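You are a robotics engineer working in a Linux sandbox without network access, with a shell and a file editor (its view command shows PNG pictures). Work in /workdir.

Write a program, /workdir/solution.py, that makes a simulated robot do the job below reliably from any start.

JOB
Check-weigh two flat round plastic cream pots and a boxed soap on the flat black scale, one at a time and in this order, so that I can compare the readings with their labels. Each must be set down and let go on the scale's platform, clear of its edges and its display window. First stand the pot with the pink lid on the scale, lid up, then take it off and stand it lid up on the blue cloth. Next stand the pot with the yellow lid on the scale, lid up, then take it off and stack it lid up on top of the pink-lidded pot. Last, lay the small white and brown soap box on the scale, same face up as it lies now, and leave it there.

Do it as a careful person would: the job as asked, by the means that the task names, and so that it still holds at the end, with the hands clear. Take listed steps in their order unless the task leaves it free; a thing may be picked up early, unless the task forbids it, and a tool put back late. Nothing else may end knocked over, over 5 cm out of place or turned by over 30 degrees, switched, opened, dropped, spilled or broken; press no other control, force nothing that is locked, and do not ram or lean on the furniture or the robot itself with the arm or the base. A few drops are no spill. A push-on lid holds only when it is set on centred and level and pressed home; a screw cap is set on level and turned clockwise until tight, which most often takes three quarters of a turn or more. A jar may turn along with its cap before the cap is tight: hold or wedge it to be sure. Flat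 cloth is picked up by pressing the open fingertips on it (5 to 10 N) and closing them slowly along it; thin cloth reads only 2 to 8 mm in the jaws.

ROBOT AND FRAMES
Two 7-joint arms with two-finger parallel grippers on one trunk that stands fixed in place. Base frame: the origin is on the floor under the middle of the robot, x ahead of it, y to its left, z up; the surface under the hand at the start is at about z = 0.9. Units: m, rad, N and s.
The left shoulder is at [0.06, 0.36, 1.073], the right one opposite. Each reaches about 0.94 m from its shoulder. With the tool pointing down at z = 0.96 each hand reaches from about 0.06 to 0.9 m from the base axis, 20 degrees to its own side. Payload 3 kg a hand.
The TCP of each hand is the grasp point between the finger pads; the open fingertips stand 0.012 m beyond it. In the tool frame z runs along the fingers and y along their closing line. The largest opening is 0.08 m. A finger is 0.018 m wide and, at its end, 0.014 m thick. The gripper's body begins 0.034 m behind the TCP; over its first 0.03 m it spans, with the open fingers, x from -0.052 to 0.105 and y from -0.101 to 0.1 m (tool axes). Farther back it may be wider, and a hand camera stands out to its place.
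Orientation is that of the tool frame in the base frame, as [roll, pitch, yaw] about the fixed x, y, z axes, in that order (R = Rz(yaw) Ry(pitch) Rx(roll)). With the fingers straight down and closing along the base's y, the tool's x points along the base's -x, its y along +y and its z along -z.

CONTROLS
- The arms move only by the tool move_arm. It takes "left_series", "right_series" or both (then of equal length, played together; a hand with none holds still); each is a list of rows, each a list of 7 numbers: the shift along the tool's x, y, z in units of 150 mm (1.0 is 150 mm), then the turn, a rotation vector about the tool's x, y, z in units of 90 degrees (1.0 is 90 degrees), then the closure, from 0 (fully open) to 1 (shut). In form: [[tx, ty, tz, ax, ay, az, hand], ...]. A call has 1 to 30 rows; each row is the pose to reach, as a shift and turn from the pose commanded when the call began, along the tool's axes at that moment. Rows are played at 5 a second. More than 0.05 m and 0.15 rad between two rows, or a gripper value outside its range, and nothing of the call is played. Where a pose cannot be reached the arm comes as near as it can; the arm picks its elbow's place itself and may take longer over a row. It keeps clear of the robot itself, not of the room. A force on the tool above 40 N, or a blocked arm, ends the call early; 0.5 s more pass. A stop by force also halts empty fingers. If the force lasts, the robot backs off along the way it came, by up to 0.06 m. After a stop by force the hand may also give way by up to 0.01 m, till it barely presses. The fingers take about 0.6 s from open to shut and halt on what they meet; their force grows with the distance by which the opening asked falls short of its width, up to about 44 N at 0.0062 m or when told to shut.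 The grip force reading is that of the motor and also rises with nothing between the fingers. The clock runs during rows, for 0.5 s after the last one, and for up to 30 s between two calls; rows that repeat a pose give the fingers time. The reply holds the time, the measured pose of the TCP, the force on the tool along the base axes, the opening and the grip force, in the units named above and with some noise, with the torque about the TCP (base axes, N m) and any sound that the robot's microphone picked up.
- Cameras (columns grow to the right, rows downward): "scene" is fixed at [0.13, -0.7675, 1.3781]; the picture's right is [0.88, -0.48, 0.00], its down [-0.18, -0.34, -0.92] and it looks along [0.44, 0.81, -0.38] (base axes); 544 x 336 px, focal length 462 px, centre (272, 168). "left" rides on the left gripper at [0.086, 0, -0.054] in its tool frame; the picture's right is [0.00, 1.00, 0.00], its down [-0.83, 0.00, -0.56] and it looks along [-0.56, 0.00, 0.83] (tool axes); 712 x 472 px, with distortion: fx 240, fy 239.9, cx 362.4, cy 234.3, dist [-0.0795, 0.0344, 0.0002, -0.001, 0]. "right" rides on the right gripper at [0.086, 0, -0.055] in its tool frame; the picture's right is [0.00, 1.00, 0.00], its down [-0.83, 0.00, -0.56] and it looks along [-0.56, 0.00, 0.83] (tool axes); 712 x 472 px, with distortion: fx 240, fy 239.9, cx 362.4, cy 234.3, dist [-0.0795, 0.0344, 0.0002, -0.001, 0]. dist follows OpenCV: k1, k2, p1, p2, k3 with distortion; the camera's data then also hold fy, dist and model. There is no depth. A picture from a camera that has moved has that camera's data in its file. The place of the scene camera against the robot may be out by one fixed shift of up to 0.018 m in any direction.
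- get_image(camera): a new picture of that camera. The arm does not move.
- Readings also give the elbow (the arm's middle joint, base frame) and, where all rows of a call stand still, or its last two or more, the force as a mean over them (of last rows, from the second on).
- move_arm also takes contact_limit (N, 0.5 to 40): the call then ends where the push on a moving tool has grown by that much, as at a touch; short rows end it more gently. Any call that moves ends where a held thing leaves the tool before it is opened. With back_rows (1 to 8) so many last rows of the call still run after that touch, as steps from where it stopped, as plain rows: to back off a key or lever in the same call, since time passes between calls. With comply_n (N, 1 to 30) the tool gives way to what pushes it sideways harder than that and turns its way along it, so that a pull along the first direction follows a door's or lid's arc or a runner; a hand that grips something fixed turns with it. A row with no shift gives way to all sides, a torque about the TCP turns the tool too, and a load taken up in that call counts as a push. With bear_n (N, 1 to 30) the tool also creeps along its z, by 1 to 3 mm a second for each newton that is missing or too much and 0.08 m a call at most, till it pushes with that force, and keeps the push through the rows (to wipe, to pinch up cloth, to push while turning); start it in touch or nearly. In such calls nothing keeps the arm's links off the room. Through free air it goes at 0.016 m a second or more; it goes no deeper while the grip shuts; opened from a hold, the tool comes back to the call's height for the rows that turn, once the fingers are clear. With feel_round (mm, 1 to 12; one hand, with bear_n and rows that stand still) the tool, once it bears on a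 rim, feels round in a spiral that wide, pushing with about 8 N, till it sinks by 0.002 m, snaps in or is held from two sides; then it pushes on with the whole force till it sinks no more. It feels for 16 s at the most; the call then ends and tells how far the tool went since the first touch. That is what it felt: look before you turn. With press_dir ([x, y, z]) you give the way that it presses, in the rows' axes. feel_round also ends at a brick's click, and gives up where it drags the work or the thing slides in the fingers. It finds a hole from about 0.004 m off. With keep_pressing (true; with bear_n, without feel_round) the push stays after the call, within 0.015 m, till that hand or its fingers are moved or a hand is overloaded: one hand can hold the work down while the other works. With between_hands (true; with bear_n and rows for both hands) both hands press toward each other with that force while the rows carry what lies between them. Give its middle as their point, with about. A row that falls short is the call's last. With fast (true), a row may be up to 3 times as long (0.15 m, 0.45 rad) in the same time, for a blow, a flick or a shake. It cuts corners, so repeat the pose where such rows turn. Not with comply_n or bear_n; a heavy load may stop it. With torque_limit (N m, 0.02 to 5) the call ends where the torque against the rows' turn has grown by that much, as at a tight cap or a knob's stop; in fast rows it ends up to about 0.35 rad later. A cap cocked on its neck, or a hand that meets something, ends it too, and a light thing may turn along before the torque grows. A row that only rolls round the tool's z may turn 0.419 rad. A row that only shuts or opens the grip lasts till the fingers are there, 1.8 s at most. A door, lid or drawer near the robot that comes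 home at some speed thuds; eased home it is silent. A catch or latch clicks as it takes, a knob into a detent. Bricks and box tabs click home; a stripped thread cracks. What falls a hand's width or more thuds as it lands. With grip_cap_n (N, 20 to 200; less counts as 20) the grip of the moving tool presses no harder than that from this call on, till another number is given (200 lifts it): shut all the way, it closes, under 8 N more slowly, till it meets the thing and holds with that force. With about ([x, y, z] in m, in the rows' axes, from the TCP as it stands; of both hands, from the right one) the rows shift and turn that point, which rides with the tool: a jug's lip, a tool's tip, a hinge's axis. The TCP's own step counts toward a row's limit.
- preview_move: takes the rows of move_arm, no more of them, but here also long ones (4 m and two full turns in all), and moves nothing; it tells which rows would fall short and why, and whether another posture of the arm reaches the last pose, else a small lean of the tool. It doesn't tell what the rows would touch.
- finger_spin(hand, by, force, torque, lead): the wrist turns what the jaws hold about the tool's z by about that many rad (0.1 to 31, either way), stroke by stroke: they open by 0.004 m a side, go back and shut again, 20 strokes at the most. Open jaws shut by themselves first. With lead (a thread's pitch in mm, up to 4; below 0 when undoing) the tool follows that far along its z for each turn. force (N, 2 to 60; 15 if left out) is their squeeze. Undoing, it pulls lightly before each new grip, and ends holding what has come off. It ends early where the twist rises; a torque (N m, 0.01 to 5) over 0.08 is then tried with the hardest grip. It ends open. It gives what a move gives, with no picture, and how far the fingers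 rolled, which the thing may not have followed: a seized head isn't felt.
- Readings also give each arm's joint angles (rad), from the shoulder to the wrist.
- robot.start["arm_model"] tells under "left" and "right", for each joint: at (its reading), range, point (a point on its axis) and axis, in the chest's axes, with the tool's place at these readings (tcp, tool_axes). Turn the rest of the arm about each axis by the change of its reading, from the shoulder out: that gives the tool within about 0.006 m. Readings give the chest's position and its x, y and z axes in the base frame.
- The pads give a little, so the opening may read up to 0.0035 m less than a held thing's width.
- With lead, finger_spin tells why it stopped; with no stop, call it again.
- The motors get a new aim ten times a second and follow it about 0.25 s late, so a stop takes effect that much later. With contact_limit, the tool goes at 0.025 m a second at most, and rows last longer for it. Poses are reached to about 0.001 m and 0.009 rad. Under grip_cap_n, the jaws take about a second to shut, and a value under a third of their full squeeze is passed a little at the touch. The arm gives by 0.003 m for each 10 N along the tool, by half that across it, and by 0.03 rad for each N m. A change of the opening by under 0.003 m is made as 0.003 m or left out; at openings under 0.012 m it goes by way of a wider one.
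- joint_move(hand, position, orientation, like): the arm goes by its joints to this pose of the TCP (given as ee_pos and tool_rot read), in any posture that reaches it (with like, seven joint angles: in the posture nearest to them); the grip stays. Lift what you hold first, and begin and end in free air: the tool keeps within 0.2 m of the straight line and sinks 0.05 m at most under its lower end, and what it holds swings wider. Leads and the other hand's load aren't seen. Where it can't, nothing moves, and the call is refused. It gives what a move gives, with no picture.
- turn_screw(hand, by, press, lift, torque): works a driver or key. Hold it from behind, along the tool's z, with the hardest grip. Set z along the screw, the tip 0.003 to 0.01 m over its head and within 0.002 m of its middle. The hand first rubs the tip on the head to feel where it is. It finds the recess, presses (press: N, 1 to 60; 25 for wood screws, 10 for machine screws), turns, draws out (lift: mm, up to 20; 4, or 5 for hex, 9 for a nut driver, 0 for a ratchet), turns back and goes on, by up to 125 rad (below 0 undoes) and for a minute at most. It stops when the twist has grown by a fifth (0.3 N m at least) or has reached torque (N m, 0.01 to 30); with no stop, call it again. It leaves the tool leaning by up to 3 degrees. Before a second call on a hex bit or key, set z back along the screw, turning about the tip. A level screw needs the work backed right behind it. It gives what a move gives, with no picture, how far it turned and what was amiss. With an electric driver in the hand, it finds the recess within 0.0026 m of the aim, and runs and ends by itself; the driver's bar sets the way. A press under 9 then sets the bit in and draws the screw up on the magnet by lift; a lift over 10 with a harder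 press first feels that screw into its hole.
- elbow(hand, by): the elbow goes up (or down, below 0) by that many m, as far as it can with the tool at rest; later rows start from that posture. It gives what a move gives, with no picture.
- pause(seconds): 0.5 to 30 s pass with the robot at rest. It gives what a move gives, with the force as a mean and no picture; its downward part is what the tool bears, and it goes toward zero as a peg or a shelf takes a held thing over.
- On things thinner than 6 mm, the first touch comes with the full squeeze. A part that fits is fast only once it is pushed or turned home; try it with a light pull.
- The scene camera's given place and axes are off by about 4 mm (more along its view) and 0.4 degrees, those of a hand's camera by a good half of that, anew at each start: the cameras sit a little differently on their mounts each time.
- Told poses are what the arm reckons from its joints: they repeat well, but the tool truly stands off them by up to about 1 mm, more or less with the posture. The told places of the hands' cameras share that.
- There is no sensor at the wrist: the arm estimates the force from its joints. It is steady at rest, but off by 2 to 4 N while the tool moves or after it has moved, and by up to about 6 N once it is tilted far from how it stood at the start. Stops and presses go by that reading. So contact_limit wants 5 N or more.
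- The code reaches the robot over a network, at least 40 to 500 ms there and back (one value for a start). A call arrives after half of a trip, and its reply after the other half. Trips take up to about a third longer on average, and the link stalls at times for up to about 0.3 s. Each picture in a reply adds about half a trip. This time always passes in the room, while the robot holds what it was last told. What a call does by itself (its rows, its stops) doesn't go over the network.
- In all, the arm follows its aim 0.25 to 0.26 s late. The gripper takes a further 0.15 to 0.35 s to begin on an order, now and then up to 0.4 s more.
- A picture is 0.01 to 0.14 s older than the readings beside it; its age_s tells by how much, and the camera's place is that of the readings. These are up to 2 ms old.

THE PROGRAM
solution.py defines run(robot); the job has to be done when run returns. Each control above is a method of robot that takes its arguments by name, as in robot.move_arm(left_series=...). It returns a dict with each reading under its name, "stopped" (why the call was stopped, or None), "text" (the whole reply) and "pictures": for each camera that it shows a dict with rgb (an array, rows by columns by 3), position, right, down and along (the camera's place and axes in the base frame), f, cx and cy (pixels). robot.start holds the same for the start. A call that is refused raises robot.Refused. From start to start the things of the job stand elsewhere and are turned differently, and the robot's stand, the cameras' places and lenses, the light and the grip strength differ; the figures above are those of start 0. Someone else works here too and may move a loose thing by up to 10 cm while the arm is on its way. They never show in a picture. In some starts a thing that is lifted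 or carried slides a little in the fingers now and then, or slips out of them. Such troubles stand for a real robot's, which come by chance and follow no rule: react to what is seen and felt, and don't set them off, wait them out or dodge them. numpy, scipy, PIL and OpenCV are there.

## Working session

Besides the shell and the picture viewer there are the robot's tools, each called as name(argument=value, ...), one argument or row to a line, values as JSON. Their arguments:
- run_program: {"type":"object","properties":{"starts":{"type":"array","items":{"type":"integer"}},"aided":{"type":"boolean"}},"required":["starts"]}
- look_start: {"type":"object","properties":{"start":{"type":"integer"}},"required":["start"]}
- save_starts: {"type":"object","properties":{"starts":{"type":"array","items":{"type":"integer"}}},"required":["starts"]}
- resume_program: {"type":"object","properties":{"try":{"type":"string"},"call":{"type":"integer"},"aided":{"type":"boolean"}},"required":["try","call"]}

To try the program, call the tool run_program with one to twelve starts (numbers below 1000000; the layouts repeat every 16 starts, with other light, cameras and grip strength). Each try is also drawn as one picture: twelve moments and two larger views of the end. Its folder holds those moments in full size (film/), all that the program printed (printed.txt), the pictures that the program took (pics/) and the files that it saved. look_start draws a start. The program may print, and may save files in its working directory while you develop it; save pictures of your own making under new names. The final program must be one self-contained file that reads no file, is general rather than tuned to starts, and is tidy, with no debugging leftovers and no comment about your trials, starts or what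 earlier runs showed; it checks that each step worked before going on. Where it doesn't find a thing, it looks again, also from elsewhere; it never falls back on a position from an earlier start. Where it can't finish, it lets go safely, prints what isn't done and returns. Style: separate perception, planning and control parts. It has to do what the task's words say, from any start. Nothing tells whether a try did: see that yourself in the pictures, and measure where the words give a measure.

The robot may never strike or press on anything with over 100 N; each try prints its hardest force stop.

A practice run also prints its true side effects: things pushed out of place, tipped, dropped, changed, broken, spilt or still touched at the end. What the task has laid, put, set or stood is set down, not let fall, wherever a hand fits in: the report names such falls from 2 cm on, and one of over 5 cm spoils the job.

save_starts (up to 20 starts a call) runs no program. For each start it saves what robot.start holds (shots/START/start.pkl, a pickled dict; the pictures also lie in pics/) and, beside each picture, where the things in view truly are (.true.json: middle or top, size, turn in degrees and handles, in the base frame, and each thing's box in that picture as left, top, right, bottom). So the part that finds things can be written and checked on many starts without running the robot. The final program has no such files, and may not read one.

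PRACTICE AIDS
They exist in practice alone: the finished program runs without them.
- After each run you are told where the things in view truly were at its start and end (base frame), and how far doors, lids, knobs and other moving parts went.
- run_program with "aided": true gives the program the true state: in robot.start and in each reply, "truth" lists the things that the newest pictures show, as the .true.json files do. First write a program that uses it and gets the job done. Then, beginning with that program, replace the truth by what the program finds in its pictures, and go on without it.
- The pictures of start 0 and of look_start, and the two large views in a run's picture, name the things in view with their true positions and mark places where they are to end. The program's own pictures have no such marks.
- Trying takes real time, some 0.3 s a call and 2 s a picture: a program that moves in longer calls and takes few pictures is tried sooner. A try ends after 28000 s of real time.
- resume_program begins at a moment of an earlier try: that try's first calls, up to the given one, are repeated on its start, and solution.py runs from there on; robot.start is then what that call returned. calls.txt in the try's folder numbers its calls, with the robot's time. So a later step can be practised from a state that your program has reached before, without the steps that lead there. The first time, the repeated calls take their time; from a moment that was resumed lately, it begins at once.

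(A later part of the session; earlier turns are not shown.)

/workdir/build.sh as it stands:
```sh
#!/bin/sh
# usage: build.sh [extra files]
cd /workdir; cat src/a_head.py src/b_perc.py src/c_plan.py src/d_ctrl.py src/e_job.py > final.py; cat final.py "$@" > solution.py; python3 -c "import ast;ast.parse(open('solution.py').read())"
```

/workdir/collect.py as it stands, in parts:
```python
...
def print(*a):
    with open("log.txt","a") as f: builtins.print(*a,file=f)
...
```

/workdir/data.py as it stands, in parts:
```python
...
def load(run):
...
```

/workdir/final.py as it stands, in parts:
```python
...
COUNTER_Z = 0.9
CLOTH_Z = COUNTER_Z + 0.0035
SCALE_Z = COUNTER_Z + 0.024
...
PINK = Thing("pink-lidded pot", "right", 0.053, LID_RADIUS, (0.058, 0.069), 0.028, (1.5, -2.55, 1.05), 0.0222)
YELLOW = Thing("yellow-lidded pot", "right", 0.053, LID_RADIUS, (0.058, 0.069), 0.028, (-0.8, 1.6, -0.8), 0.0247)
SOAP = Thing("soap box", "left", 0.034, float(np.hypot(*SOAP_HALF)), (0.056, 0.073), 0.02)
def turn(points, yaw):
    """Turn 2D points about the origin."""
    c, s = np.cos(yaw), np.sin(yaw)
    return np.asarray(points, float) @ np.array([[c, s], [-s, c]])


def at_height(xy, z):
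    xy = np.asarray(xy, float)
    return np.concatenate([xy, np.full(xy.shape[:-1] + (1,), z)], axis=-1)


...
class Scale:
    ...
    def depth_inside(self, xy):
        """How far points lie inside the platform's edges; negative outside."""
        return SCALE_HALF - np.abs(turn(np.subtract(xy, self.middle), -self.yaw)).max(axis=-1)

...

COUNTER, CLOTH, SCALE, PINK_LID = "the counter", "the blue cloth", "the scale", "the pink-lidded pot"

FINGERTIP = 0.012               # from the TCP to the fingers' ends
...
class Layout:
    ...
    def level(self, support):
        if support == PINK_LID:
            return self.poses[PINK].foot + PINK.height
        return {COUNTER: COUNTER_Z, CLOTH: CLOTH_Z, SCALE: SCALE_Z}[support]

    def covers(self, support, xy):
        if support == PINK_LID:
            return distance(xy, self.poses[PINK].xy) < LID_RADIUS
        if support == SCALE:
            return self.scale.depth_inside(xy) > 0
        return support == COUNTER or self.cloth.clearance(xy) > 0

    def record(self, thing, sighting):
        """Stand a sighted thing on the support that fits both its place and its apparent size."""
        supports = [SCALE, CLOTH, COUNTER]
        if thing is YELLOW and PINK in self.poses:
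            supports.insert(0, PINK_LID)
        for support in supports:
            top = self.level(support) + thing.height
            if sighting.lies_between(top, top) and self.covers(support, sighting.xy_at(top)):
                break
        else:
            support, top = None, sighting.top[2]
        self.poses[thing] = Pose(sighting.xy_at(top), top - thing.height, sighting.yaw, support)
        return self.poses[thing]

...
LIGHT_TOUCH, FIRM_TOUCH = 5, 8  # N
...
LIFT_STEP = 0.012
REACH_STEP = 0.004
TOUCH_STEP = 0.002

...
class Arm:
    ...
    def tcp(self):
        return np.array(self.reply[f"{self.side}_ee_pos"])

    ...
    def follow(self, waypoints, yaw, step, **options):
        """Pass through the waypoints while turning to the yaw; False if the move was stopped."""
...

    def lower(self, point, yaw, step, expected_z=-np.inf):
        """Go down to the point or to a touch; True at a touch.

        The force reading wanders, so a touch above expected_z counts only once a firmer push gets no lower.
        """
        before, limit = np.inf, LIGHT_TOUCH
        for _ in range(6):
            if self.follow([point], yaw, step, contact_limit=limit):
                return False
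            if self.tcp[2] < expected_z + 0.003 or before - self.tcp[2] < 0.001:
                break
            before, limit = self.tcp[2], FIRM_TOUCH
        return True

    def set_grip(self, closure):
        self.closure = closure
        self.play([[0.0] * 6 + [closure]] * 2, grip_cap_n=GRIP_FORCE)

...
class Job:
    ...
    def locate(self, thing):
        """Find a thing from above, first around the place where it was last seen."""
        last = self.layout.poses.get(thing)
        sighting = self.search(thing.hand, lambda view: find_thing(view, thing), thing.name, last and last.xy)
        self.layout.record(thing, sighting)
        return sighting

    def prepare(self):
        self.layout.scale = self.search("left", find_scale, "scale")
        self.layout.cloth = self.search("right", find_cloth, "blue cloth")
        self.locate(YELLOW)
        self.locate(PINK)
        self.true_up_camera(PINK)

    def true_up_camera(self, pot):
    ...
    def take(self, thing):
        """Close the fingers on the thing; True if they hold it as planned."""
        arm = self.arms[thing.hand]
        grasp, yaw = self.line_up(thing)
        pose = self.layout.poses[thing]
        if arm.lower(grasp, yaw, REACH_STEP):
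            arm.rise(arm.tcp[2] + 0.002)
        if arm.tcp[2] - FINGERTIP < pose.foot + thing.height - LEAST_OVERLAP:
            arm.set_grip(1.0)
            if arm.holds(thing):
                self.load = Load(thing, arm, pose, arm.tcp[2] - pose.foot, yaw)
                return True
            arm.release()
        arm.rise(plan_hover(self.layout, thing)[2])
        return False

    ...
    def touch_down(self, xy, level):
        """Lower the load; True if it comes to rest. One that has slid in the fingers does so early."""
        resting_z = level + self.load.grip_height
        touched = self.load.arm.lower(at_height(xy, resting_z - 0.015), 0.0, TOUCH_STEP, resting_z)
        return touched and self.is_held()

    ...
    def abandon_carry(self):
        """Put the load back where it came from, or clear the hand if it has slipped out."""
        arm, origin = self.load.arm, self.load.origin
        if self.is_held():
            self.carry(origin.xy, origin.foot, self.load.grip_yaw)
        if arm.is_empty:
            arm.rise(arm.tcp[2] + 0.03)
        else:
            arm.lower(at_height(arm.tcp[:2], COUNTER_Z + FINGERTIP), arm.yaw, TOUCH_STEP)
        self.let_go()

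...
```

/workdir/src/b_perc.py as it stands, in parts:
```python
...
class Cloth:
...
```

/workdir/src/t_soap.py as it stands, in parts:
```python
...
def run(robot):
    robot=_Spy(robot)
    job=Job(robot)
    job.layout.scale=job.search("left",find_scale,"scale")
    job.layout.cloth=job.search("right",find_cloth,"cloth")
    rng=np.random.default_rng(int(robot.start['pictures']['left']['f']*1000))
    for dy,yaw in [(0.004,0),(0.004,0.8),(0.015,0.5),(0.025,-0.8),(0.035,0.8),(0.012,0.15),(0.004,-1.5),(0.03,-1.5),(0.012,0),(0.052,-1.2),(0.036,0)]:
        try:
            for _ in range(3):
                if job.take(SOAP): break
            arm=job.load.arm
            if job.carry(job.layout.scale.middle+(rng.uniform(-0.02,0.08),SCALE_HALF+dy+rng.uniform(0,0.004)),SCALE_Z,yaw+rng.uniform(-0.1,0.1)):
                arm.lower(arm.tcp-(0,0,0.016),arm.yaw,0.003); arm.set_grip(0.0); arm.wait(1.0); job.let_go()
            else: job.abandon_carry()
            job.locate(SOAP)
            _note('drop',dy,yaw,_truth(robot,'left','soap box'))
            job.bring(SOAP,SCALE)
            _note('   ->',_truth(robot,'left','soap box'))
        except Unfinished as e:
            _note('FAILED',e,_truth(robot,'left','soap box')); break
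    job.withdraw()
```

run_program(
  starts=[3,7],
  aided=true,
)

```text
start 3: the program ran to its end; ended at 866 s after 492 calls; force stops 3, the hardest at 57 N; side effects: none; picture: runs/012_start3/film.png
truly, at the start (base frame, m): face cream jar middle [0.49, -0.15, 0.925], turned -90.0 degrees; bathroom scale pan top [0.525, 0.155, 0.924], turned -90.0 degrees; blue cleaning cloth middle [0.785, -0.39, 0.903], its own corners [[0.677, -0.258, 0.909], [0.652, -0.49, 0.903], [0.887, -0.512, 0.905], [0.91, -0.285, 0.904]], 100% lying open; small cream jar middle [0.53, -0.29, 0.925], turned -90.0 degrees; soap box middle [0.421, 0.418, 0.917], turned -88.0 degrees; lid middle [0.53, -0.29, 0.948], turned -90.0 degrees; bathroom scale middle [0.507, 0.155, 0.912], turned -90.0 degrees; lid middle [0.49, -0.15, 0.948], turned -90.0 degrees; dryer switch middle [0.783, 0.16, 0.957], slid to -0.0 (shut 0.0, open 0.012); hair dryer middle [0.776, 0.115, 0.931], turned -90.0 degrees
truly, at the end (base frame, m): face cream jar middle [0.49, -0.15, 0.925], turned -90.0 degrees; bathroom scale pan top [0.525, 0.155, 0.924], turned -90.0 degrees; blue cleaning cloth middle [0.785, -0.39, 0.903], its own corners [[0.677, -0.258, 0.909], [0.652, -0.49, 0.903], [0.887, -0.512, 0.905], [0.91, -0.285, 0.904]], 100% lying open; small cream jar middle [0.53, -0.29, 0.925], turned -90.0 degrees; soap box middle [0.531, 0.155, 0.941], turned 0.0 degrees; lid middle [0.53, -0.29, 0.948], turned -90.0 degrees; lid middle [0.49, -0.15, 0.948], turned -90.0 degrees; gold bangle middle [0.7, 0.55, 0.902], turned -50.0 degrees
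truly, parts that move: dryer switch slides from 0 (shut) to 12 (open) mm: -0 at the start, -0 to -0 on the way, -0 at the end; top dressing drawer slides from 0 (shut) to 420 (open) mm: 0 at the start, 0 to 0 on the way, 0 at the end; cleaner start key slides from 0 (shut) to 2 (open) mm: -0 at the start, -0 to -0 on the way, -0 at the end; second dressing drawer slides from 0 (shut) to 420 (open) mm: 0 at the start, 0 to 0 on the way, 0 at the end; cleaner lid turns from 0 (shut) to 100 (open) degrees: -0 at the start, -0 to -0 on the way, -0 at the end
drop 0.004 0 [0.579, 0.325, 0.931] yaw 0.0 tilt 33
   -> [0.51, 0.155, 0.941] yaw 0.0 tilt 0
drop 0.004 0.8 [0.587, 0.322, 0.936] yaw 41.0 tilt 21
   -> [0.513, 0.157, 0.941] yaw -3.0 tilt 0
drop 0.015 0.5 [0.556, 0.329, 0.933] yaw 26.0 tilt 21
   -> [0.516, 0.154, 0.941] yaw -2.0 tilt 0
drop 0.025 -0.8 [0.585, 0.336, 0.932] yaw -50.0 tilt 17
The soap box did not get to the scale in the fingers; looking again.
The soap box did not get to the scale in the fingers; looking again.
The soap box did not get to the scale in the fingers; looking again.
The soap box did not get to the scale in the fingers; looking again.
   -> [0.517, 0.156, 0.941] yaw 0.0 tilt 0
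drop 0.035 0.8 [0.536, 0.346, 0.931] yaw 40.0 tilt 15
   -> [0.522, 0.155, 0.941] yaw -2.0 tilt 0
drop 0.012 0.15 [0.497, 0.335, 0.929] yaw 3.0 tilt 27
   -> [0.515, 0.156, 0.941] yaw 0.0 tilt 0
drop 0.004 -1.5 [0.54, 0.323, 0.935] yaw -90.0 tilt 24
   -> [0.524, 0.156, 0.941] yaw 0.0 tilt 0
drop 0.03 -1.5 [0.528, 0.337, 0.931] yaw -86.0 tilt 18
   -> [0.523, 0.157, 0.941] yaw 0.0 tilt 0
drop 0.012 0 [0.581, 0.33, 0.93] yaw 0.0 tilt 29
The soap box did not get to the scale in the fingers; looking again.
   -> [0.522, 0.157, 0.941] yaw 0.0 tilt 0
drop 0.052 -1.2 [0.547, 0.351, 0.93] yaw -74.0 tilt 17
   -> [0.521, 0.156, 0.941] yaw 0.0 tilt 0
drop 0.036 0 [0.572, 0.345, 0.917] yaw -3.0 tilt 0
   -> [0.531, 0.155, 0.941] yaw 0.0 tilt 0

start 7: the program ran to its end; ended at 713 s after 451 calls; force stops 3, the hardest at 61 N; side effects: none; picture: runs/012_start7/film.png
truly, at the start (base frame, m): face cream jar middle [0.49, -0.2, 0.925], turned -90.0 degrees; bathroom scale pan top [0.525, 0.105, 0.924], turned -90.0 degrees; blue cleaning cloth middle [0.785, -0.44, 0.903], its own corners [[0.677, -0.308, 0.909], [0.652, -0.54, 0.903], [0.887, -0.562, 0.905], [0.91, -0.335, 0.904]], 100% lying open; small cream jar middle [0.53, -0.34, 0.925], turned -90.0 degrees; soap box middle [0.578, 0.391, 0.917], turned 90.0 degrees; lid middle [0.53, -0.34, 0.948], turned -90.0 degrees; lid middle [0.49, -0.2, 0.948], turned -90.0 degrees; bathroom scale middle [0.507, 0.105, 0.912], turned -90.0 degrees; dryer switch middle [0.783, 0.11, 0.957], slid to -0.0 (shut 0.0, open 0.012); comb middle [0.79, -0.195, 0.902], turned -38.0 degrees; orange toothbrush middle [0.766, -0.126, 0.904], turned 65.0 degrees; sapphire ring middle [0.738, 0.313, 0.906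], turned -50.0 degrees; ring dish middle [0.73, 0.33, 0.909], turned -90.0 degrees; gold band ring middle [0.725, 0.344, 0.906], turned -50.0 degrees; hair dryer middle [0.776, 0.065, 0.931], turned -90.0 degrees
truly, at the end (base frame, m): face cream jar middle [0.49, -0.2, 0.925], turned -90.0 degrees; bathroom scale pan top [0.525, 0.105, 0.924], turned -90.0 degrees; blue cleaning cloth middle [0.785, -0.44, 0.903], its own corners [[0.677, -0.308, 0.909], [0.652, -0.54, 0.903], [0.887, -0.562, 0.905], [0.91, -0.335, 0.904]], 100% lying open; small cream jar middle [0.53, -0.34, 0.925], turned -90.0 degrees; soap box middle [0.527, 0.107, 0.941], turned 180.0 degrees; lid middle [0.53, -0.34, 0.948], turned -90.0 degrees; lid middle [0.49, -0.2, 0.948], turned -90.0 degrees; gold bangle middle [0.7, 0.5, 0.902], turned -50.0 degrees; tumbler middle [0.71, 0.66, 0.946], turned -90.0 degrees
truly, parts that move: dryer switch slides from 0 (shut) to 12 (open) mm: -0 at the start, -0 to -0 on the way, -0 at the end; top dressing drawer slides from 0 (shut) to 420 (open) mm: 0 at the start, 0 to 0 on the way, 0 at the end; cleaner start key slides from 0 (shut) to 2 (open) mm: -0 at the start, -0 to -0 on the way, -0 at the end; cleaner lid turns from 0 (shut) to 100 (open) degrees: -0 at the start, -0 to -0 on the way, -0 at the end
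drop 0.004 0 [0.579, 0.278, 0.93] yaw -180.0 tilt 30
   -> [0.515, 0.105, 0.941] yaw 179.0 tilt 0
drop 0.004 0.8 [0.587, 0.27, 0.936] yaw -139.0 tilt 22
   -> [0.515, 0.106, 0.941] yaw 176.0 tilt 0
drop 0.015 0.5 [0.555, 0.277, 0.934] yaw -152.0 tilt 21
   -> [0.517, 0.105, 0.941] yaw 178.0 tilt 0
drop 0.025 -0.8 [0.583, 0.286, 0.932] yaw 131.0 tilt 17
The soap box did not get to the scale in the fingers; looking again.
The soap box did not get to the scale in the fingers; looking again.
   -> [0.516, 0.105, 0.941] yaw -177.0 tilt 0
drop 0.035 0.8 [0.532, 0.296, 0.93] yaw -139.0 tilt 15
   -> [0.519, 0.105, 0.941] yaw 176.0 tilt 0
drop 0.012 0.15 [0.499, 0.284, 0.93] yaw -176.0 tilt 28
   -> [0.521, 0.103, 0.941] yaw 180.0 tilt 0
drop 0.004 -1.5 [0.537, 0.272, 0.935] yaw 91.0 tilt 25
   -> [0.52, 0.108, 0.941] yaw -179.0 tilt 0
drop 0.03 -1.5 [0.527, 0.292, 0.93] yaw 94.0 tilt 17
No hold on the soap box; looking again.
   -> [0.521, 0.109, 0.941] yaw -180.0 tilt 0
drop 0.012 0 [0.577, 0.279, 0.93] yaw 180.0 tilt 29
   -> [0.521, 0.101, 0.941] yaw -180.0 tilt 0
drop 0.052 -1.2 [0.547, 0.31, 0.917] yaw 105.0 tilt 0
   -> [0.528, 0.107, 0.941] yaw -180.0 tilt 0
drop 0.036 0 [0.569, 0.296, 0.917] yaw 177.0 tilt 0
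   -> [0.527, 0.107, 0.941] yaw 180.0 tilt 0
```

```bash
cd /workdir; for r in 012_start3 012_start7; do echo == $r; grep -n -B6 -A1 'passed its limit' runs/$r/log.txt | grep -v look | cut -c1-150; done
```

```text
== 012_start3
355-   seen soap box [0.5309 0.3273] foot=0.9000 (size 0.9090) yaw=273.0 the counter score=0.91
356-626.1 left n=1  [0.5307, 0.3278, 0.9897] yaw=-1.522 F=[-1.1, 3.6, 0.4] w=0.08  
358-   seen soap box [0.5301 0.3282] foot=0.9000 (size 0.9083) yaw=274.5 the counter score=0.87
359-629.1 left n=1  [0.5301, 0.3283, 0.9884] yaw=-1.489 F=[-1.0, 2.2, -0.2] w=0.08  
360:633.6 left n=18 touch [0.5299, 0.3283, 0.9234] yaw=-1.489 F=[-1.6, 0.3, 1.4] w=0.08 stopped in row 18 (left hand): the force on the tool passed it
361:635.0 left n=1 touch [0.5299, 0.3285, 0.9233] yaw=-1.491 F=[-0.4, 1.2, 3.1] w=0.08 stopped in row 1 (left hand): the force on the tool passed its 
362-636.0 left n=1  [0.5299, 0.3286, 0.9248] yaw=-1.491 F=[-0.7, 1.9, 1.1] w=0.08  
--
448-781.1 left n=18 touch [0.5514, 0.3421, 0.9211] yaw=-1.283 F=[-0.5, 0.4, 1.8] w=0.08 stopped in row 18 (left hand): the force on the tool changed b
449-782.1 left n=1 touch [0.5522, 0.3423, 0.9223] yaw=-1.273 F=[0.3, 0.9, 4.8] w=0.08  
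450-784.7 left n=2  [0.5516, 0.3422, 0.9211] yaw=-1.275 F=[-0.8, 0.5, 2.0] w=0.0622  
451-786.4 left n=4  [0.5516, 0.3421, 0.9671] yaw=-1.275 F=[-0.8, 0.1, -0.7] w=0.0622  
452-790.1 left n=11  [0.5265, 0.1565, 0.9682] yaw=0.003 F=[-0.2, 1.0, -0.8] w=0.0622  
453-791.0 left n=1  [0.5267, 0.1556, 0.9673] yaw=0.003 F=[0.1, 1.4, -0.5] w=0.0622  
454:795.3 left n=19 touch [0.5274, 0.1554, 0.937] yaw=-0.009 F=[-1.2, 1.0, -1.3] w=0.0617 stopped in row 18 (left hand): the force on the tool passed 
455-798.5 left n=2  [0.5275, 0.1552, 0.937] yaw=-0.007 F=[-0.8, 0.3, -0.6] w=0.0797  
== 012_start7
328-512.0 left n=1  [0.5268, 0.2797, 0.9892] yaw=-1.512 F=[1.1, 1.6, -2.8] w=0.0801  
330-   seen soap box [0.527  0.2821] foot=0.9000 (size 0.9103) yaw=92.8 the counter score=0.94
331-514.6 left n=1  [0.5267, 0.2826, 0.9886] yaw=-1.521 F=[0.8, 2.1, -1.7] w=0.0801  
332-516.1 left n=18 touch [0.5267, 0.2824, 0.9771] yaw=-1.520 F=[-1.0, 2.5, -0.8] w=0.0801 stopped in row 5 (left hand): the force on the tool changed
333-519.7 left n=15 touch [0.5274, 0.2823, 0.9213] yaw=-1.531 F=[0.8, 1.8, 1.1] w=0.0801  
334:520.5 left n=2  [0.527, 0.2821, 0.9212] yaw=-1.531 F=[0.5, 0.3, -1.1] w=0.075 stopped in row 1 (left hand): the force on the tool passed its limit
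335-521.5 left n=2  [0.527, 0.2822, 0.9212] yaw=-1.531 F=[0.4, 0.3, -1.2] w=0.0797  
336-523.3 left n=6  [0.5271, 0.2821, 0.9892] yaw=-1.531 F=[-1.0, 1.2, -1.0] w=0.0797  
337-524.1 left n=1  [0.5271, 0.2821, 0.9891] yaw=-1.521 F=[-0.9, 0.9, -0.9] w=0.0797  
339-   seen soap box [0.5274 0.2825] foot=0.9000 (size 0.9100) yaw=92.9 the counter score=0.94
340:530.4 left n=18 touch [0.5266, 0.2827, 0.9215] yaw=-1.522 F=[1.0, 0.0, -0.8] w=0.0797 stopped in row 18 (left hand): the force on the tool passed 
341:531.6 left n=1 touch [0.528, 0.2827, 0.9216] yaw=-1.522 F=[0.2, 0.9, -1.1] w=0.0797 stopped in row 1 (left hand): the force on the tool passed its
342-532.4 left n=1  [0.5273, 0.2823, 0.9238] yaw=-1.522 F=[0.9, 0.4, -2.0] w=0.0797  
```

```bash
cd /workdir; awk '/## drop 0.025 -0.8/{f=1} /## drop 0.035/{f=0} f' runs/012_start7/log.txt | grep -v '^look' | cut -c1-170 | head -40
```

```text
## drop 0.025 -0.8 [0.583, 0.286, 0.932] yaw 131.0 tilt 17
203.0 left n=8  [0.5871, 0.2877, 0.9885] yaw=-0.861 F=[-1.1, 0.9, -0.1] w=0.0801  
   seen soap box [0.5897 0.2755] foot=0.9000 (size 0.9136) yaw=129.3 the counter score=0.94
205.6 left n=1  [0.5892, 0.2749, 0.9893] yaw=-0.888 F=[-0.1, 2.3, -1.4] w=0.0801  
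   seen soap box [0.5893 0.2767] foot=0.9000 (size 0.9144) yaw=129.4 the counter score=0.93
208.1 left n=1  [0.5897, 0.2771, 0.9892] yaw=-0.880 F=[-0.1, 1.1, -1.6] w=0.0801  
211.3 left n=13 touch [0.5891, 0.2764, 0.9373] yaw=-0.880 F=[-0.2, 2.8, 0.2] w=0.0801  
213.1 left n=2  [0.5892, 0.2765, 0.9375] yaw=-0.882 F=[-0.1, 3.4, 0.4] w=0.0655  
214.5 left n=4  [0.5893, 0.2768, 0.9833] yaw=-0.882 F=[1.2, 0.7, -2.7] w=0.0655  
216.8 left n=8  [0.5261, 0.1059, 0.9835] yaw=-0.006 F=[0.2, 1.6, -2.2] w=0.0655  
221.7 left n=19 touch [0.5273, 0.1063, 0.946] yaw=0.004 F=[-0.3, 1.1, -1.8] w=0.0636  
224.8 left n=4  [0.5269, 0.1056, 0.9847] yaw=0.004 F=[-2.1, -1.0, -1.4] w=0.0636  
227.0 left n=8  [0.5898, 0.277, 0.984] yaw=-0.880 F=[0.1, 0.9, -1.5] w=0.0636  
231.2 left n=18 touch [0.5895, 0.2773, 0.9478] yaw=-0.887 F=[0.0, 2.2, -2.0] w=0.0636  
233.1 left n=18 touch [0.5903, 0.2768, 0.9397] yaw=-0.877 F=[0.6, 2.6, -1.5] w=0.0629 stopped in row 7 (left hand): the force on the tool changed by as much as was asked;
234.4 left n=14 touch [0.5903, 0.2768, 0.9395] yaw=-0.877 F=[0.5, 2.8, -0.1] w=0.0629 stopped in row 3 (left hand): the force on the tool changed by as much as was asked;
235.8 left n=2  [0.5903, 0.2768, 0.9395] yaw=-0.879 F=[0.5, 2.5, -0.2] w=0.0799  
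237.4 left n=5  [0.5899, 0.2768, 0.9916] yaw=-0.879 F=[1.0, 1.5, -1.6] w=0.0799  
239.7 left n=8  [0.5389, 0.2773, 1.1991] yaw=0.002 F=[1.9, 1.0, -1.9] w=0.0799  
   seen soap box [0.5868 0.2899] foot=0.9000 (size 0.9078) yaw=131.3 the counter score=0.92
244.3 left n=8  [0.5871, 0.2884, 0.9891] yaw=-0.849 F=[-1.3, 1.5, -2.1] w=0.0799  
   seen soap box [0.5899 0.2769] foot=0.9000 (size 0.9128) yaw=130.0 the counter score=0.94
246.8 left n=1  [0.5899, 0.2769, 0.9892] yaw=-0.873 F=[-0.6, 2.7, -0.5] w=0.0799  
   seen soap box [0.5895 0.278 ] foot=0.9000 (size 0.9148) yaw=130.2 the counter score=0.93
252.1 left n=13 touch [0.5893, 0.2775, 0.9377] yaw=-0.873 F=[1.3, 2.5, -0.4] w=0.0799  
253.9 left n=2  [0.5894, 0.2777, 0.9376] yaw=-0.873 F=[1.5, 2.7, -0.7] w=0.0653  
255.3 left n=4  [0.5889, 0.2778, 0.9832] yaw=-0.873 F=[-0.8, 2.9, -3.4] w=0.0653  
257.6 left n=8  [0.5278, 0.1056, 0.9845] yaw=-0.006 F=[-0.8, 2.9, -1.9] w=0.0653  
258.4 left n=1  [0.5271, 0.1064, 0.9834] yaw=0.004 F=[1.0, 2.2, -0.9] w=0.0653  
263.3 left n=19 touch [0.527, 0.1056, 0.9477] yaw=0.002 F=[-0.3, 0.4, 0.7] w=0.0636  
266.3 left n=4  [0.5266, 0.1058, 0.9833] yaw=0.002 F=[-1.7, 2.5, -2.2] w=0.0636  
268.7 left n=8  [0.589, 0.278, 0.9826] yaw=-0.866 F=[-0.8, -1.6, -3.6] w=0.0636  
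270.8 left n=18 touch [0.5894, 0.2779, 0.9728] yaw=-0.868 F=[0.6, 2.6, -1.6] w=0.0636 stopped in row 7 (left hand): the force on the tool changed by as much as was asked;
274.6 left n=16 touch [0.589, 0.2774, 0.942] yaw=-0.868 F=[-2.3, 4.2, -1.0] w=0.0634  
275.9 left n=15 touch [0.5895, 0.2781, 0.9394] yaw=-0.868 F=[-1.9, 1.3, 0.4] w=0.0631 stopped in row 4 (left hand): the force on the tool changed by as much as was asked;
277.2 left n=14 touch [0.5895, 0.2781, 0.9396] yaw=-0.868 F=[-1.8, 1.1, -0.4] w=0.0631 stopped in row 4 (left hand): the force on the tool changed by as much as was asked
278.5 left n=2  [0.5895, 0.2781, 0.9396] yaw=-0.868 F=[-2.0, 0.6, -0.9] w=0.0801  
280.1 left n=5  [0.5894, 0.2784, 0.991] yaw=-0.868 F=[0.2, 1.1, -1.9] w=0.0801  
282.3 left n=8  [0.5396, 0.2778, 1.1996] yaw=0.007 F=[-0.2, 1.1, -0.5] w=0.0801  
   seen soap box [0.5856 0.2909] foot=0.9000 (size 0.9061) yaw=132.5 the counter score=0.93
```

```bash
cd /workdir; python3 - <<'E'
p='src/c_plan.py';s=open(p).read()
s=s.replace('''COUNTER, CLOTH, SCALE, PINK_LID = "the counter", "the blue cloth", "the scale", "the pink-lidded pot"
''','''COUNTER, CLOTH, PINK_LID = "the counter", "the blue cloth", "the pink-lidded pot"
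SCALE, SCALE_EDGE = "the scale", "the scale's edge"
SUPPORTS = {PINK: (SCALE, CLOTH, COUNTER),                  # what each thing may rest on, the highest first
            YELLOW: (PINK_LID, SCALE, CLOTH, COUNTER),
            SOAP: (SCALE, SCALE_EDGE, COUNTER)}
''')
s=s.replace('''        return {COUNTER: COUNTER_Z, CLOTH: CLOTH_Z, SCALE: SCALE_Z}[support]
''','''        return {COUNTER: COUNTER_Z, CLOTH: CLOTH_Z, SCALE: SCALE_Z, SCALE_EDGE: SCALE_Z - 0.01}[support]
''')
s=s.replace('''            return self.scale.depth_inside(xy) > 0
''','''            return self.scale.depth_inside(xy) > 0
        if support == SCALE_EDGE:
            return self.scale.depth_inside(xy) > -SOAP.radius
''')
s=s.replace('''        supports = [SCALE, CLOTH, COUNTER]
        if thing is YELLOW and PINK in self.poses:
            supports.insert(0, PINK_LID)
        for support in supports:
''','''        for support in SUPPORTS[thing]:
''')
open(p,'w').write(s)

p='src/d_ctrl.py';s=open(p).read()
s=s.replace('REACH_STEP = 0.004\n','')
old=s[s.index('    def lower('):s.index('    def set_grip')]
new='''    def lower(self, point, expected_z=-np.inf):
        """Go slowly down to the point or to a touch; True at a touch.

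        The force reading wanders, so a touch above expected_z counts only once a firmer push gets no lower.
        """
        yaw, before, limit = self.yaw, np.inf, LIGHT_TOUCH
        for _ in range(6):
            if self.follow([point], yaw, TOUCH_STEP, contact_limit=limit):
                return False
            overloaded = "passed its limit" in self.reply["stopped"]
            if overloaded or self.tcp[2] < expected_z + 0.003 or before - self.tcp[2] < 0.001:
                break
            before, limit = self.tcp[2], FIRM_TOUCH
        return True

'''
s=s.replace(old,new)
open(p,'w').write(s)

p='src/e_job.py';s=open(p).read()
s=s.replace('''        self.locate(YELLOW)
        self.locate(PINK)
''','''        self.locate(PINK)
        self.locate(YELLOW)
''')
s=s.replace('arm.lower(grasp, yaw, REACH_STEP)','arm.lower(grasp)')
s=s.replace('''        resting_z = level + self.load.grip_height
        touched = self.load.arm.lower(at_height(xy, resting_z - 0.015), 0.0, TOUCH_STEP, resting_z)
''','''        touched = self.load.arm.lower(at_height(xy, level + FINGERTIP - 0.004), level + self.load.grip_height)
''')
s=s.replace('arm.lower(at_height(arm.tcp[:2], COUNTER_Z + FINGERTIP), arm.yaw, TOUCH_STEP)','arm.lower(at_height(arm.tcp[:2], COUNTER_Z + FINGERTIP))')
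open(p,'w').write(s)
p='src/t_soap.py';s=open(p).read()
s=s.replace('arm.lower(arm.tcp-(0,0,0.016),arm.yaw,0.003)','arm.lower(arm.tcp-(0,0,0.016))')
open(p,'w').write(s)
E
./build.sh src/z_log.py src/t_soap.py; grep -n 'REACH_STEP' final.py
```

```text
(no output)
```

run_program(
  starts=[3,7],
  aided=true,
)

```text
start 3: the program ran to its end; ended at 819 s after 439 calls; force stops 1, the hardest at 40 N; side effects: none; picture: runs/013_start3/film.png
truly, at the start (base frame, m): face cream jar middle [0.49, -0.15, 0.925], turned -90.0 degrees; bathroom scale pan top [0.525, 0.155, 0.924], turned -90.0 degrees; blue cleaning cloth middle [0.785, -0.39, 0.903], its own corners [[0.677, -0.258, 0.909], [0.652, -0.49, 0.903], [0.887, -0.512, 0.905], [0.91, -0.285, 0.904]], 100% lying open; small cream jar middle [0.53, -0.29, 0.925], turned -90.0 degrees; soap box middle [0.421, 0.418, 0.917], turned -88.0 degrees; lid middle [0.53, -0.29, 0.948], turned -90.0 degrees; bathroom scale middle [0.507, 0.155, 0.912], turned -90.0 degrees; lid middle [0.49, -0.15, 0.948], turned -90.0 degrees; dryer switch middle [0.783, 0.16, 0.957], slid to -0.0 (shut 0.0, open 0.012); hair dryer middle [0.776, 0.115, 0.931], turned -90.0 degrees
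truly, at the end (base frame, m): face cream jar middle [0.49, -0.15, 0.925], turned -90.0 degrees; bathroom scale pan top [0.525, 0.155, 0.924], turned -90.0 degrees; blue cleaning cloth middle [0.785, -0.39, 0.903], its own corners [[0.677, -0.258, 0.909], [0.652, -0.49, 0.903], [0.887, -0.512, 0.905], [0.91, -0.285, 0.904]], 100% lying open; small cream jar middle [0.53, -0.29, 0.925], turned -90.0 degrees; soap box middle [0.54, 0.156, 0.941], turned 0.0 degrees; lid middle [0.53, -0.29, 0.948], turned -90.0 degrees; lid middle [0.49, -0.15, 0.948], turned -90.0 degrees; gold bangle middle [0.7, 0.55, 0.902], turned -50.0 degrees
truly, parts that move: dryer switch slides from 0 (shut) to 12 (open) mm: -0 at the start, -0 to -0 on the way, -0 at the end; top dressing drawer slides from 0 (shut) to 420 (open) mm: 0 at the start, 0 to 0 on the way, 0 at the end; cleaner start key slides from 0 (shut) to 2 (open) mm: -0 at the start, -0 to -0 on the way, -0 at the end; second dressing drawer slides from 0 (shut) to 420 (open) mm: 0 at the start, 0 to 0 on the way, 0 at the end; cleaner lid turns from 0 (shut) to 100 (open) degrees: -0 at the start, -0 to -0 on the way, -0 at the end
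drop 0.004 0 [0.579, 0.327, 0.931] yaw 0.0 tilt 31
   -> [0.521, 0.155, 0.941] yaw 0.0 tilt 0
drop 0.004 0.8 [0.586, 0.322, 0.936] yaw 41.0 tilt 22
   -> [0.523, 0.158, 0.941] yaw -2.0 tilt 0
drop 0.015 0.5 [0.556, 0.328, 0.933] yaw 28.0 tilt 21
   -> [0.528, 0.156, 0.941] yaw -1.0 tilt 0
drop 0.025 -0.8 [0.585, 0.337, 0.932] yaw -49.0 tilt 17
The soap box did not get to the scale in the fingers; looking again.
   -> [0.528, 0.156, 0.941] yaw 2.0 tilt 0
drop 0.035 0.8 [0.531, 0.345, 0.931] yaw 40.0 tilt 15
   -> [0.528, 0.155, 0.941] yaw -2.0 tilt 0
drop 0.012 0.15 [0.499, 0.334, 0.929] yaw 2.0 tilt 27
   -> [0.53, 0.154, 0.941] yaw 0.0 tilt 0
drop 0.004 -1.5 [0.541, 0.322, 0.935] yaw -90.0 tilt 25
   -> [0.532, 0.156, 0.941] yaw 0.0 tilt 0
drop 0.03 -1.5 [0.531, 0.339, 0.931] yaw -86.0 tilt 18
   -> [0.536, 0.156, 0.941] yaw -1.0 tilt 0
drop 0.012 0 [0.581, 0.328, 0.93] yaw 0.0 tilt 30
   -> [0.533, 0.151, 0.941] yaw 0.0 tilt 0
drop 0.052 -1.2 [0.55, 0.358, 0.917] yaw -73.0 tilt 0
The soap box did not get to the scale in the fingers; looking again.
   -> [0.533, 0.156, 0.941] yaw 0.0 tilt 0
drop 0.036 0 [0.57, 0.345, 0.917] yaw -3.0 tilt 0
   -> [0.54, 0.156, 0.941] yaw 0.0 tilt 0

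start 7: the program ran to its end; ended at 710 s after 413 calls; force stops 0; side effects: none; picture: runs/013_start7/film.png
truly, at the start (base frame, m): face cream jar middle [0.49, -0.2, 0.925], turned -90.0 degrees; bathroom scale pan top [0.525, 0.105, 0.924], turned -90.0 degrees; blue cleaning cloth middle [0.785, -0.44, 0.903], its own corners [[0.677, -0.308, 0.909], [0.652, -0.54, 0.903], [0.887, -0.562, 0.905], [0.91, -0.335, 0.904]], 100% lying open; small cream jar middle [0.53, -0.34, 0.925], turned -90.0 degrees; soap box middle [0.578, 0.391, 0.917], turned 90.0 degrees; lid middle [0.53, -0.34, 0.948], turned -90.0 degrees; lid middle [0.49, -0.2, 0.948], turned -90.0 degrees; bathroom scale middle [0.507, 0.105, 0.912], turned -90.0 degrees; dryer switch middle [0.783, 0.11, 0.957], slid to -0.0 (shut 0.0, open 0.012); comb middle [0.79, -0.195, 0.902], turned -38.0 degrees; orange toothbrush middle [0.766, -0.126, 0.904], turned 65.0 degrees; sapphire ring middle [0.738, 0.313, 0.906], turned -50.0 degrees; ring dish middle [0.73, 0.33, 0.909], turned -90.0 degrees; gold band ring middle [0.725, 0.344, 0.906], turned -50.0 degrees; hair dryer middle [0.776, 0.065, 0.931], turned -90.0 degrees
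truly, at the end (base frame, m): face cream jar middle [0.49, -0.2, 0.925], turned -90.0 degrees; bathroom scale pan top [0.525, 0.105, 0.924], turned -90.0 degrees; blue cleaning cloth middle [0.785, -0.44, 0.903], its own corners [[0.677, -0.308, 0.909], [0.652, -0.54, 0.903], [0.887, -0.562, 0.905], [0.91, -0.335, 0.904]], 100% lying open; small cream jar middle [0.53, -0.34, 0.925], turned -90.0 degrees; soap box middle [0.538, 0.107, 0.941], turned 180.0 degrees; lid middle [0.53, -0.34, 0.948], turned -90.0 degrees; lid middle [0.49, -0.2, 0.948], turned -90.0 degrees; gold bangle middle [0.7, 0.5, 0.902], turned -50.0 degrees; tumbler middle [0.71, 0.66, 0.946], turned -90.0 degrees
truly, parts that move: dryer switch slides from 0 (shut) to 12 (open) mm: -0 at the start, -0 to -0 on the way, -0 at the end; top dressing drawer slides from 0 (shut) to 420 (open) mm: 0 at the start, 0 to 0 on the way, 0 at the end; cleaner start key slides from 0 (shut) to 2 (open) mm: -0 at the start, -0 to -0 on the way, -0 at the end; cleaner lid turns from 0 (shut) to 100 (open) degrees: -0 at the start, -0 to -0 on the way, -0 at the end
drop 0.004 0 [0.578, 0.277, 0.931] yaw 180.0 tilt 31
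   -> [0.525, 0.102, 0.941] yaw 179.0 tilt 0
drop 0.004 0.8 [0.587, 0.272, 0.936] yaw -139.0 tilt 21
   -> [0.526, 0.108, 0.941] yaw 178.0 tilt 0
drop 0.015 0.5 [0.555, 0.28, 0.933] yaw -154.0 tilt 20
   -> [0.528, 0.107, 0.941] yaw 179.0 tilt 0
drop 0.025 -0.8 [0.584, 0.288, 0.932] yaw 130.0 tilt 17
   -> [0.527, 0.106, 0.941] yaw -177.0 tilt 0
drop 0.035 0.8 [0.533, 0.297, 0.93] yaw -139.0 tilt 15
   -> [0.532, 0.106, 0.941] yaw 177.0 tilt 0
drop 0.012 0.15 [0.495, 0.287, 0.928] yaw 180.0 tilt 24
   -> [0.532, 0.103, 0.941] yaw -180.0 tilt 0
drop 0.004 -1.5 [0.537, 0.272, 0.935] yaw 90.0 tilt 25
   -> [0.525, 0.107, 0.941] yaw -180.0 tilt 0
drop 0.03 -1.5 [0.528, 0.293, 0.93] yaw 93.0 tilt 17
   -> [0.528, 0.109, 0.941] yaw 180.0 tilt 0
drop 0.012 0 [0.577, 0.279, 0.93] yaw 180.0 tilt 29
   -> [0.531, 0.1, 0.941] yaw -180.0 tilt 0
drop 0.052 -1.2 [0.546, 0.308, 0.917] yaw 106.0 tilt 0
   -> [0.528, 0.106, 0.941] yaw -180.0 tilt 0
drop 0.036 0 [0.569, 0.298, 0.917] yaw 177.0 tilt 0
   -> [0.538, 0.107, 0.941] yaw 180.0 tilt 0
```

```bash
cd /workdir; r=runs/013_start3/log.txt; awk '/## drop 0.025 -0.8/{f=1} /## drop 0.035/{f=0} f' $r | grep -v '^look' | cut -c1-165 | head -16; echo ...; awk '/## drop 0.052/{f=1} /## drop 0.036/{f=0} f' $r | grep -v '^look' | cut -c1-165 | head -16; grep -n -B3 'passed its' $r | cut -c1-150
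```

```text
## drop 0.025 -0.8 [0.585, 0.337, 0.932] yaw -49.0 tilt 17
247.8 left n=8  [0.5812, 0.3372, 1.0029] yaw=-0.859 F=[-1.5, 0.3, -0.9] w=0.0799  
   seen soap box [0.5863 0.3378] foot=0.9140 (size 0.9081) yaw=310.0 the scale's edge score=0.95
250.8 left n=1  [0.5859, 0.338, 1.0027] yaw=-0.873 F=[-0.4, 0.3, -0.6] w=0.0799  
254.9 left n=17 touch [0.5862, 0.3375, 0.9698] yaw=-0.873 F=[-1.2, 1.7, 0.2] w=0.0799  
258.9 left n=16 touch [0.5858, 0.3378, 0.937] yaw=-0.873 F=[-0.9, 1.7, 1.6] w=0.0799  
260.8 left n=2  [0.5858, 0.3378, 0.937] yaw=-0.873 F=[-0.7, 2.5, 1.5] w=0.0652  
262.4 left n=3  [0.586, 0.338, 0.9697] yaw=-0.873 F=[0.2, 2.2, 0.4] w=0.0595 stopped in row 3 (left hand): the held thing left the tool; the commanded pose is now th
265.5 left n=3  [0.5859, 0.3383, 1.0002] yaw=-0.873 F=[-1.0, 2.0, 0.0] w=0.0  
267.2 left n=2  [0.5858, 0.3383, 0.9998] yaw=-0.871 F=[-1.0, 2.2, -0.1] w=0.0794  
269.1 left n=6  [0.5861, 0.338, 1.0666] yaw=-0.873 F=[-0.9, 0.6, 2.3] w=0.0794  
271.5 left n=8  [0.5357, 0.3394, 1.1991] yaw=0.004 F=[0.4, 1.1, 0.5] w=0.0794  
   seen soap box [0.5861 0.3379] foot=0.9140 (size 0.9154) yaw=308.2 the scale's edge score=0.96
276.5 left n=8  [0.5864, 0.3382, 1.0035] yaw=-0.909 F=[-0.6, 0.3, 2.4] w=0.0794  
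   seen soap box [0.5904 0.3396] foot=0.9140 (size 0.9091) yaw=307.8 the scale's edge score=0.95
279.5 left n=1  [0.5902, 0.3398, 1.0025] yaw=-0.908 F=[-1.8, 0.5, 1.6] w=0.0794  
...
## drop 0.052 -1.2 [0.55, 0.358, 0.917] yaw -73.0 tilt 0
687.2 left n=11  [0.5435, 0.3583, 1.0039] yaw=-1.290 F=[0.1, 1.6, 2.2] w=0.0794  
   seen soap box [0.55   0.3594] foot=0.9000 (size 0.8930) yaw=286.6 the counter score=0.94
690.5 left n=2  [0.5499, 0.3593, 0.9888] yaw=-1.287 F=[-1.1, 0.7, -0.1] w=0.0794  
694.8 left n=18 touch [0.5499, 0.3593, 0.9529] yaw=-1.287 F=[0.6, 1.0, 0.0] w=0.0794  
699.0 left n=17 touch [0.5494, 0.3594, 0.9205] yaw=-1.287 F=[1.1, 0.8, 0.0] w=0.0794  
700.9 left n=2  [0.5497, 0.3594, 0.9202] yaw=-1.285 F=[0.6, 1.2, 1.5] w=0.0614  
702.6 left n=4  [0.5493, 0.3597, 0.9659] yaw=-1.285 F=[0.9, 1.0, 0.5] w=0.0562 stopped in row 4 (left hand): the held thing left the tool; the commanded pose is now 
705.7 left n=3  [0.5494, 0.3598, 0.996] yaw=-1.285 F=[0.7, 0.0, 0.7] w=0.0001  
707.7 left n=2  [0.5494, 0.3597, 0.996] yaw=-1.285 F=[0.7, -0.2, 0.7] w=0.08  
709.6 left n=6  [0.5494, 0.3597, 1.0652] yaw=-1.285 F=[0.5, 0.6, -0.9] w=0.08  
712.5 left n=11  [0.4994, 0.3596, 1.1997] yaw=0.006 F=[-0.2, 1.7, -0.4] w=0.08  
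   seen soap box [0.5418 0.3583] foot=0.9140 (size 0.8950) yaw=285.4 the scale's edge score=0.96
718.0 left n=11  [0.5415, 0.3585, 1.0034] yaw=-1.306 F=[-0.7, -1.1, 1.0] w=0.08  
   seen soap box [0.5495 0.3597] foot=0.9000 (size 0.8926) yaw=285.4 the counter score=0.94
721.2 left n=2  [0.5495, 0.3599, 0.9885] yaw=-1.302 F=[-1.2, 0.5, 2.0] w=0.08  
194-354.2 left n=2  [0.5298, 0.3479, 0.9379] yaw=0.693 F=[0.8, 0.2, -0.1] w=0.065  
195-355.5 left n=3  [0.5295, 0.3479, 0.9701] yaw=0.694 F=[1.1, 0.8, -0.6] w=0.065  
196-357.9 left n=8  [0.5281, 0.1556, 0.9695] yaw=-0.001 F=[0.2, -2.0, 0.9] w=0.0634  
197:360.9 left n=19 touch [0.5283, 0.1558, 0.9524] yaw=0.002 F=[0.2, -0.3, 1.0] w=0.0626 stopped in row 12 (left hand): the force on the tool passed i
```

```bash
cd /workdir; cat > src/t_move.py <<'E'

def _note(*a):
    print(*a)
    with open('log.txt','a') as o: print('##',*a,file=o)
_run2=run
def run(robot):
    rng=np.random.default_rng(int(robot.start['pictures']['left']['f']*1000))
    mode=MODES[int(round(robot.start['left_ee_pos'][0]*1e4))%len(MODES)] if len(MODES)>1 else MODES[0]
    def shift(lo=0.02,hi=0.1): return turn((rng.uniform(lo,hi),0),rng.uniform(0,6.3))
    done=set()
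    def once(k):
        if k in done: return False
        done.add(k); return True
    lu,sb,br,tu=Job.line_up,Job.sight_base,Job.bring,Job.true_up_camera
    cur=[None]
    def bring(self,thing,support):
        cur[0]=(thing.name,support)
        if 'a' in mode and support==CLOTH and once('cloth'):
            d=shift(0.08); c=self.layout.cloth; self.layout.cloth=Cloth(c.middle-np.abs(d)*(1,-1),(c.outline-np.abs(d)*(1,-1)).astype(np.float32)); _note('cloth belief',(np.abs(d)*(-1,1)).round(3))
        if 'a' in mode and thing is YELLOW and support==SCALE and once('scale'):
            d=shift(0.095); self.layout.scale.middle=self.layout.scale.middle+d; _note('scale belief',d.round(3))
        return br(self,thing,support)
    def line_up(self,thing):
        if thing not in self.layout.poses: self.locate(thing)
        if 'a' in mode and once(('a',cur[0])):
            d=shift(); self.layout.poses[thing].xy=self.layout.poses[thing].xy+d; _note('belief',thing.name,d.round(3))
        g,y=lu(self,thing)
        if 'b' in mode and once(('b',cur[0])):
            d=shift(0.01,0.08); arm=self.arms[thing.hand]; g=g+(*d,0); self.layout.poses[thing].xy=g[:2]
            arm.follow([arm.tcp+(*d,0)],y,0.02); _note('late',thing.name,d.round(3))
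        return g,y
    def sight_base(self):
        if 'a' in mode and once('c'):
            d=shift(0.05); self.layout.poses[PINK].xy=self.layout.poses[PINK].xy+d; _note('base belief',d.round(3))
        ok=sb(self)
        return ok
    Job.line_up,Job.sight_base,Job.bring=line_up,sight_base,bring
    _note('mode',mode)
    _run2(robot)
MODES=['a']
E
./build.sh src/z_log.py src/t_move.py
```

```text
(no output)
```

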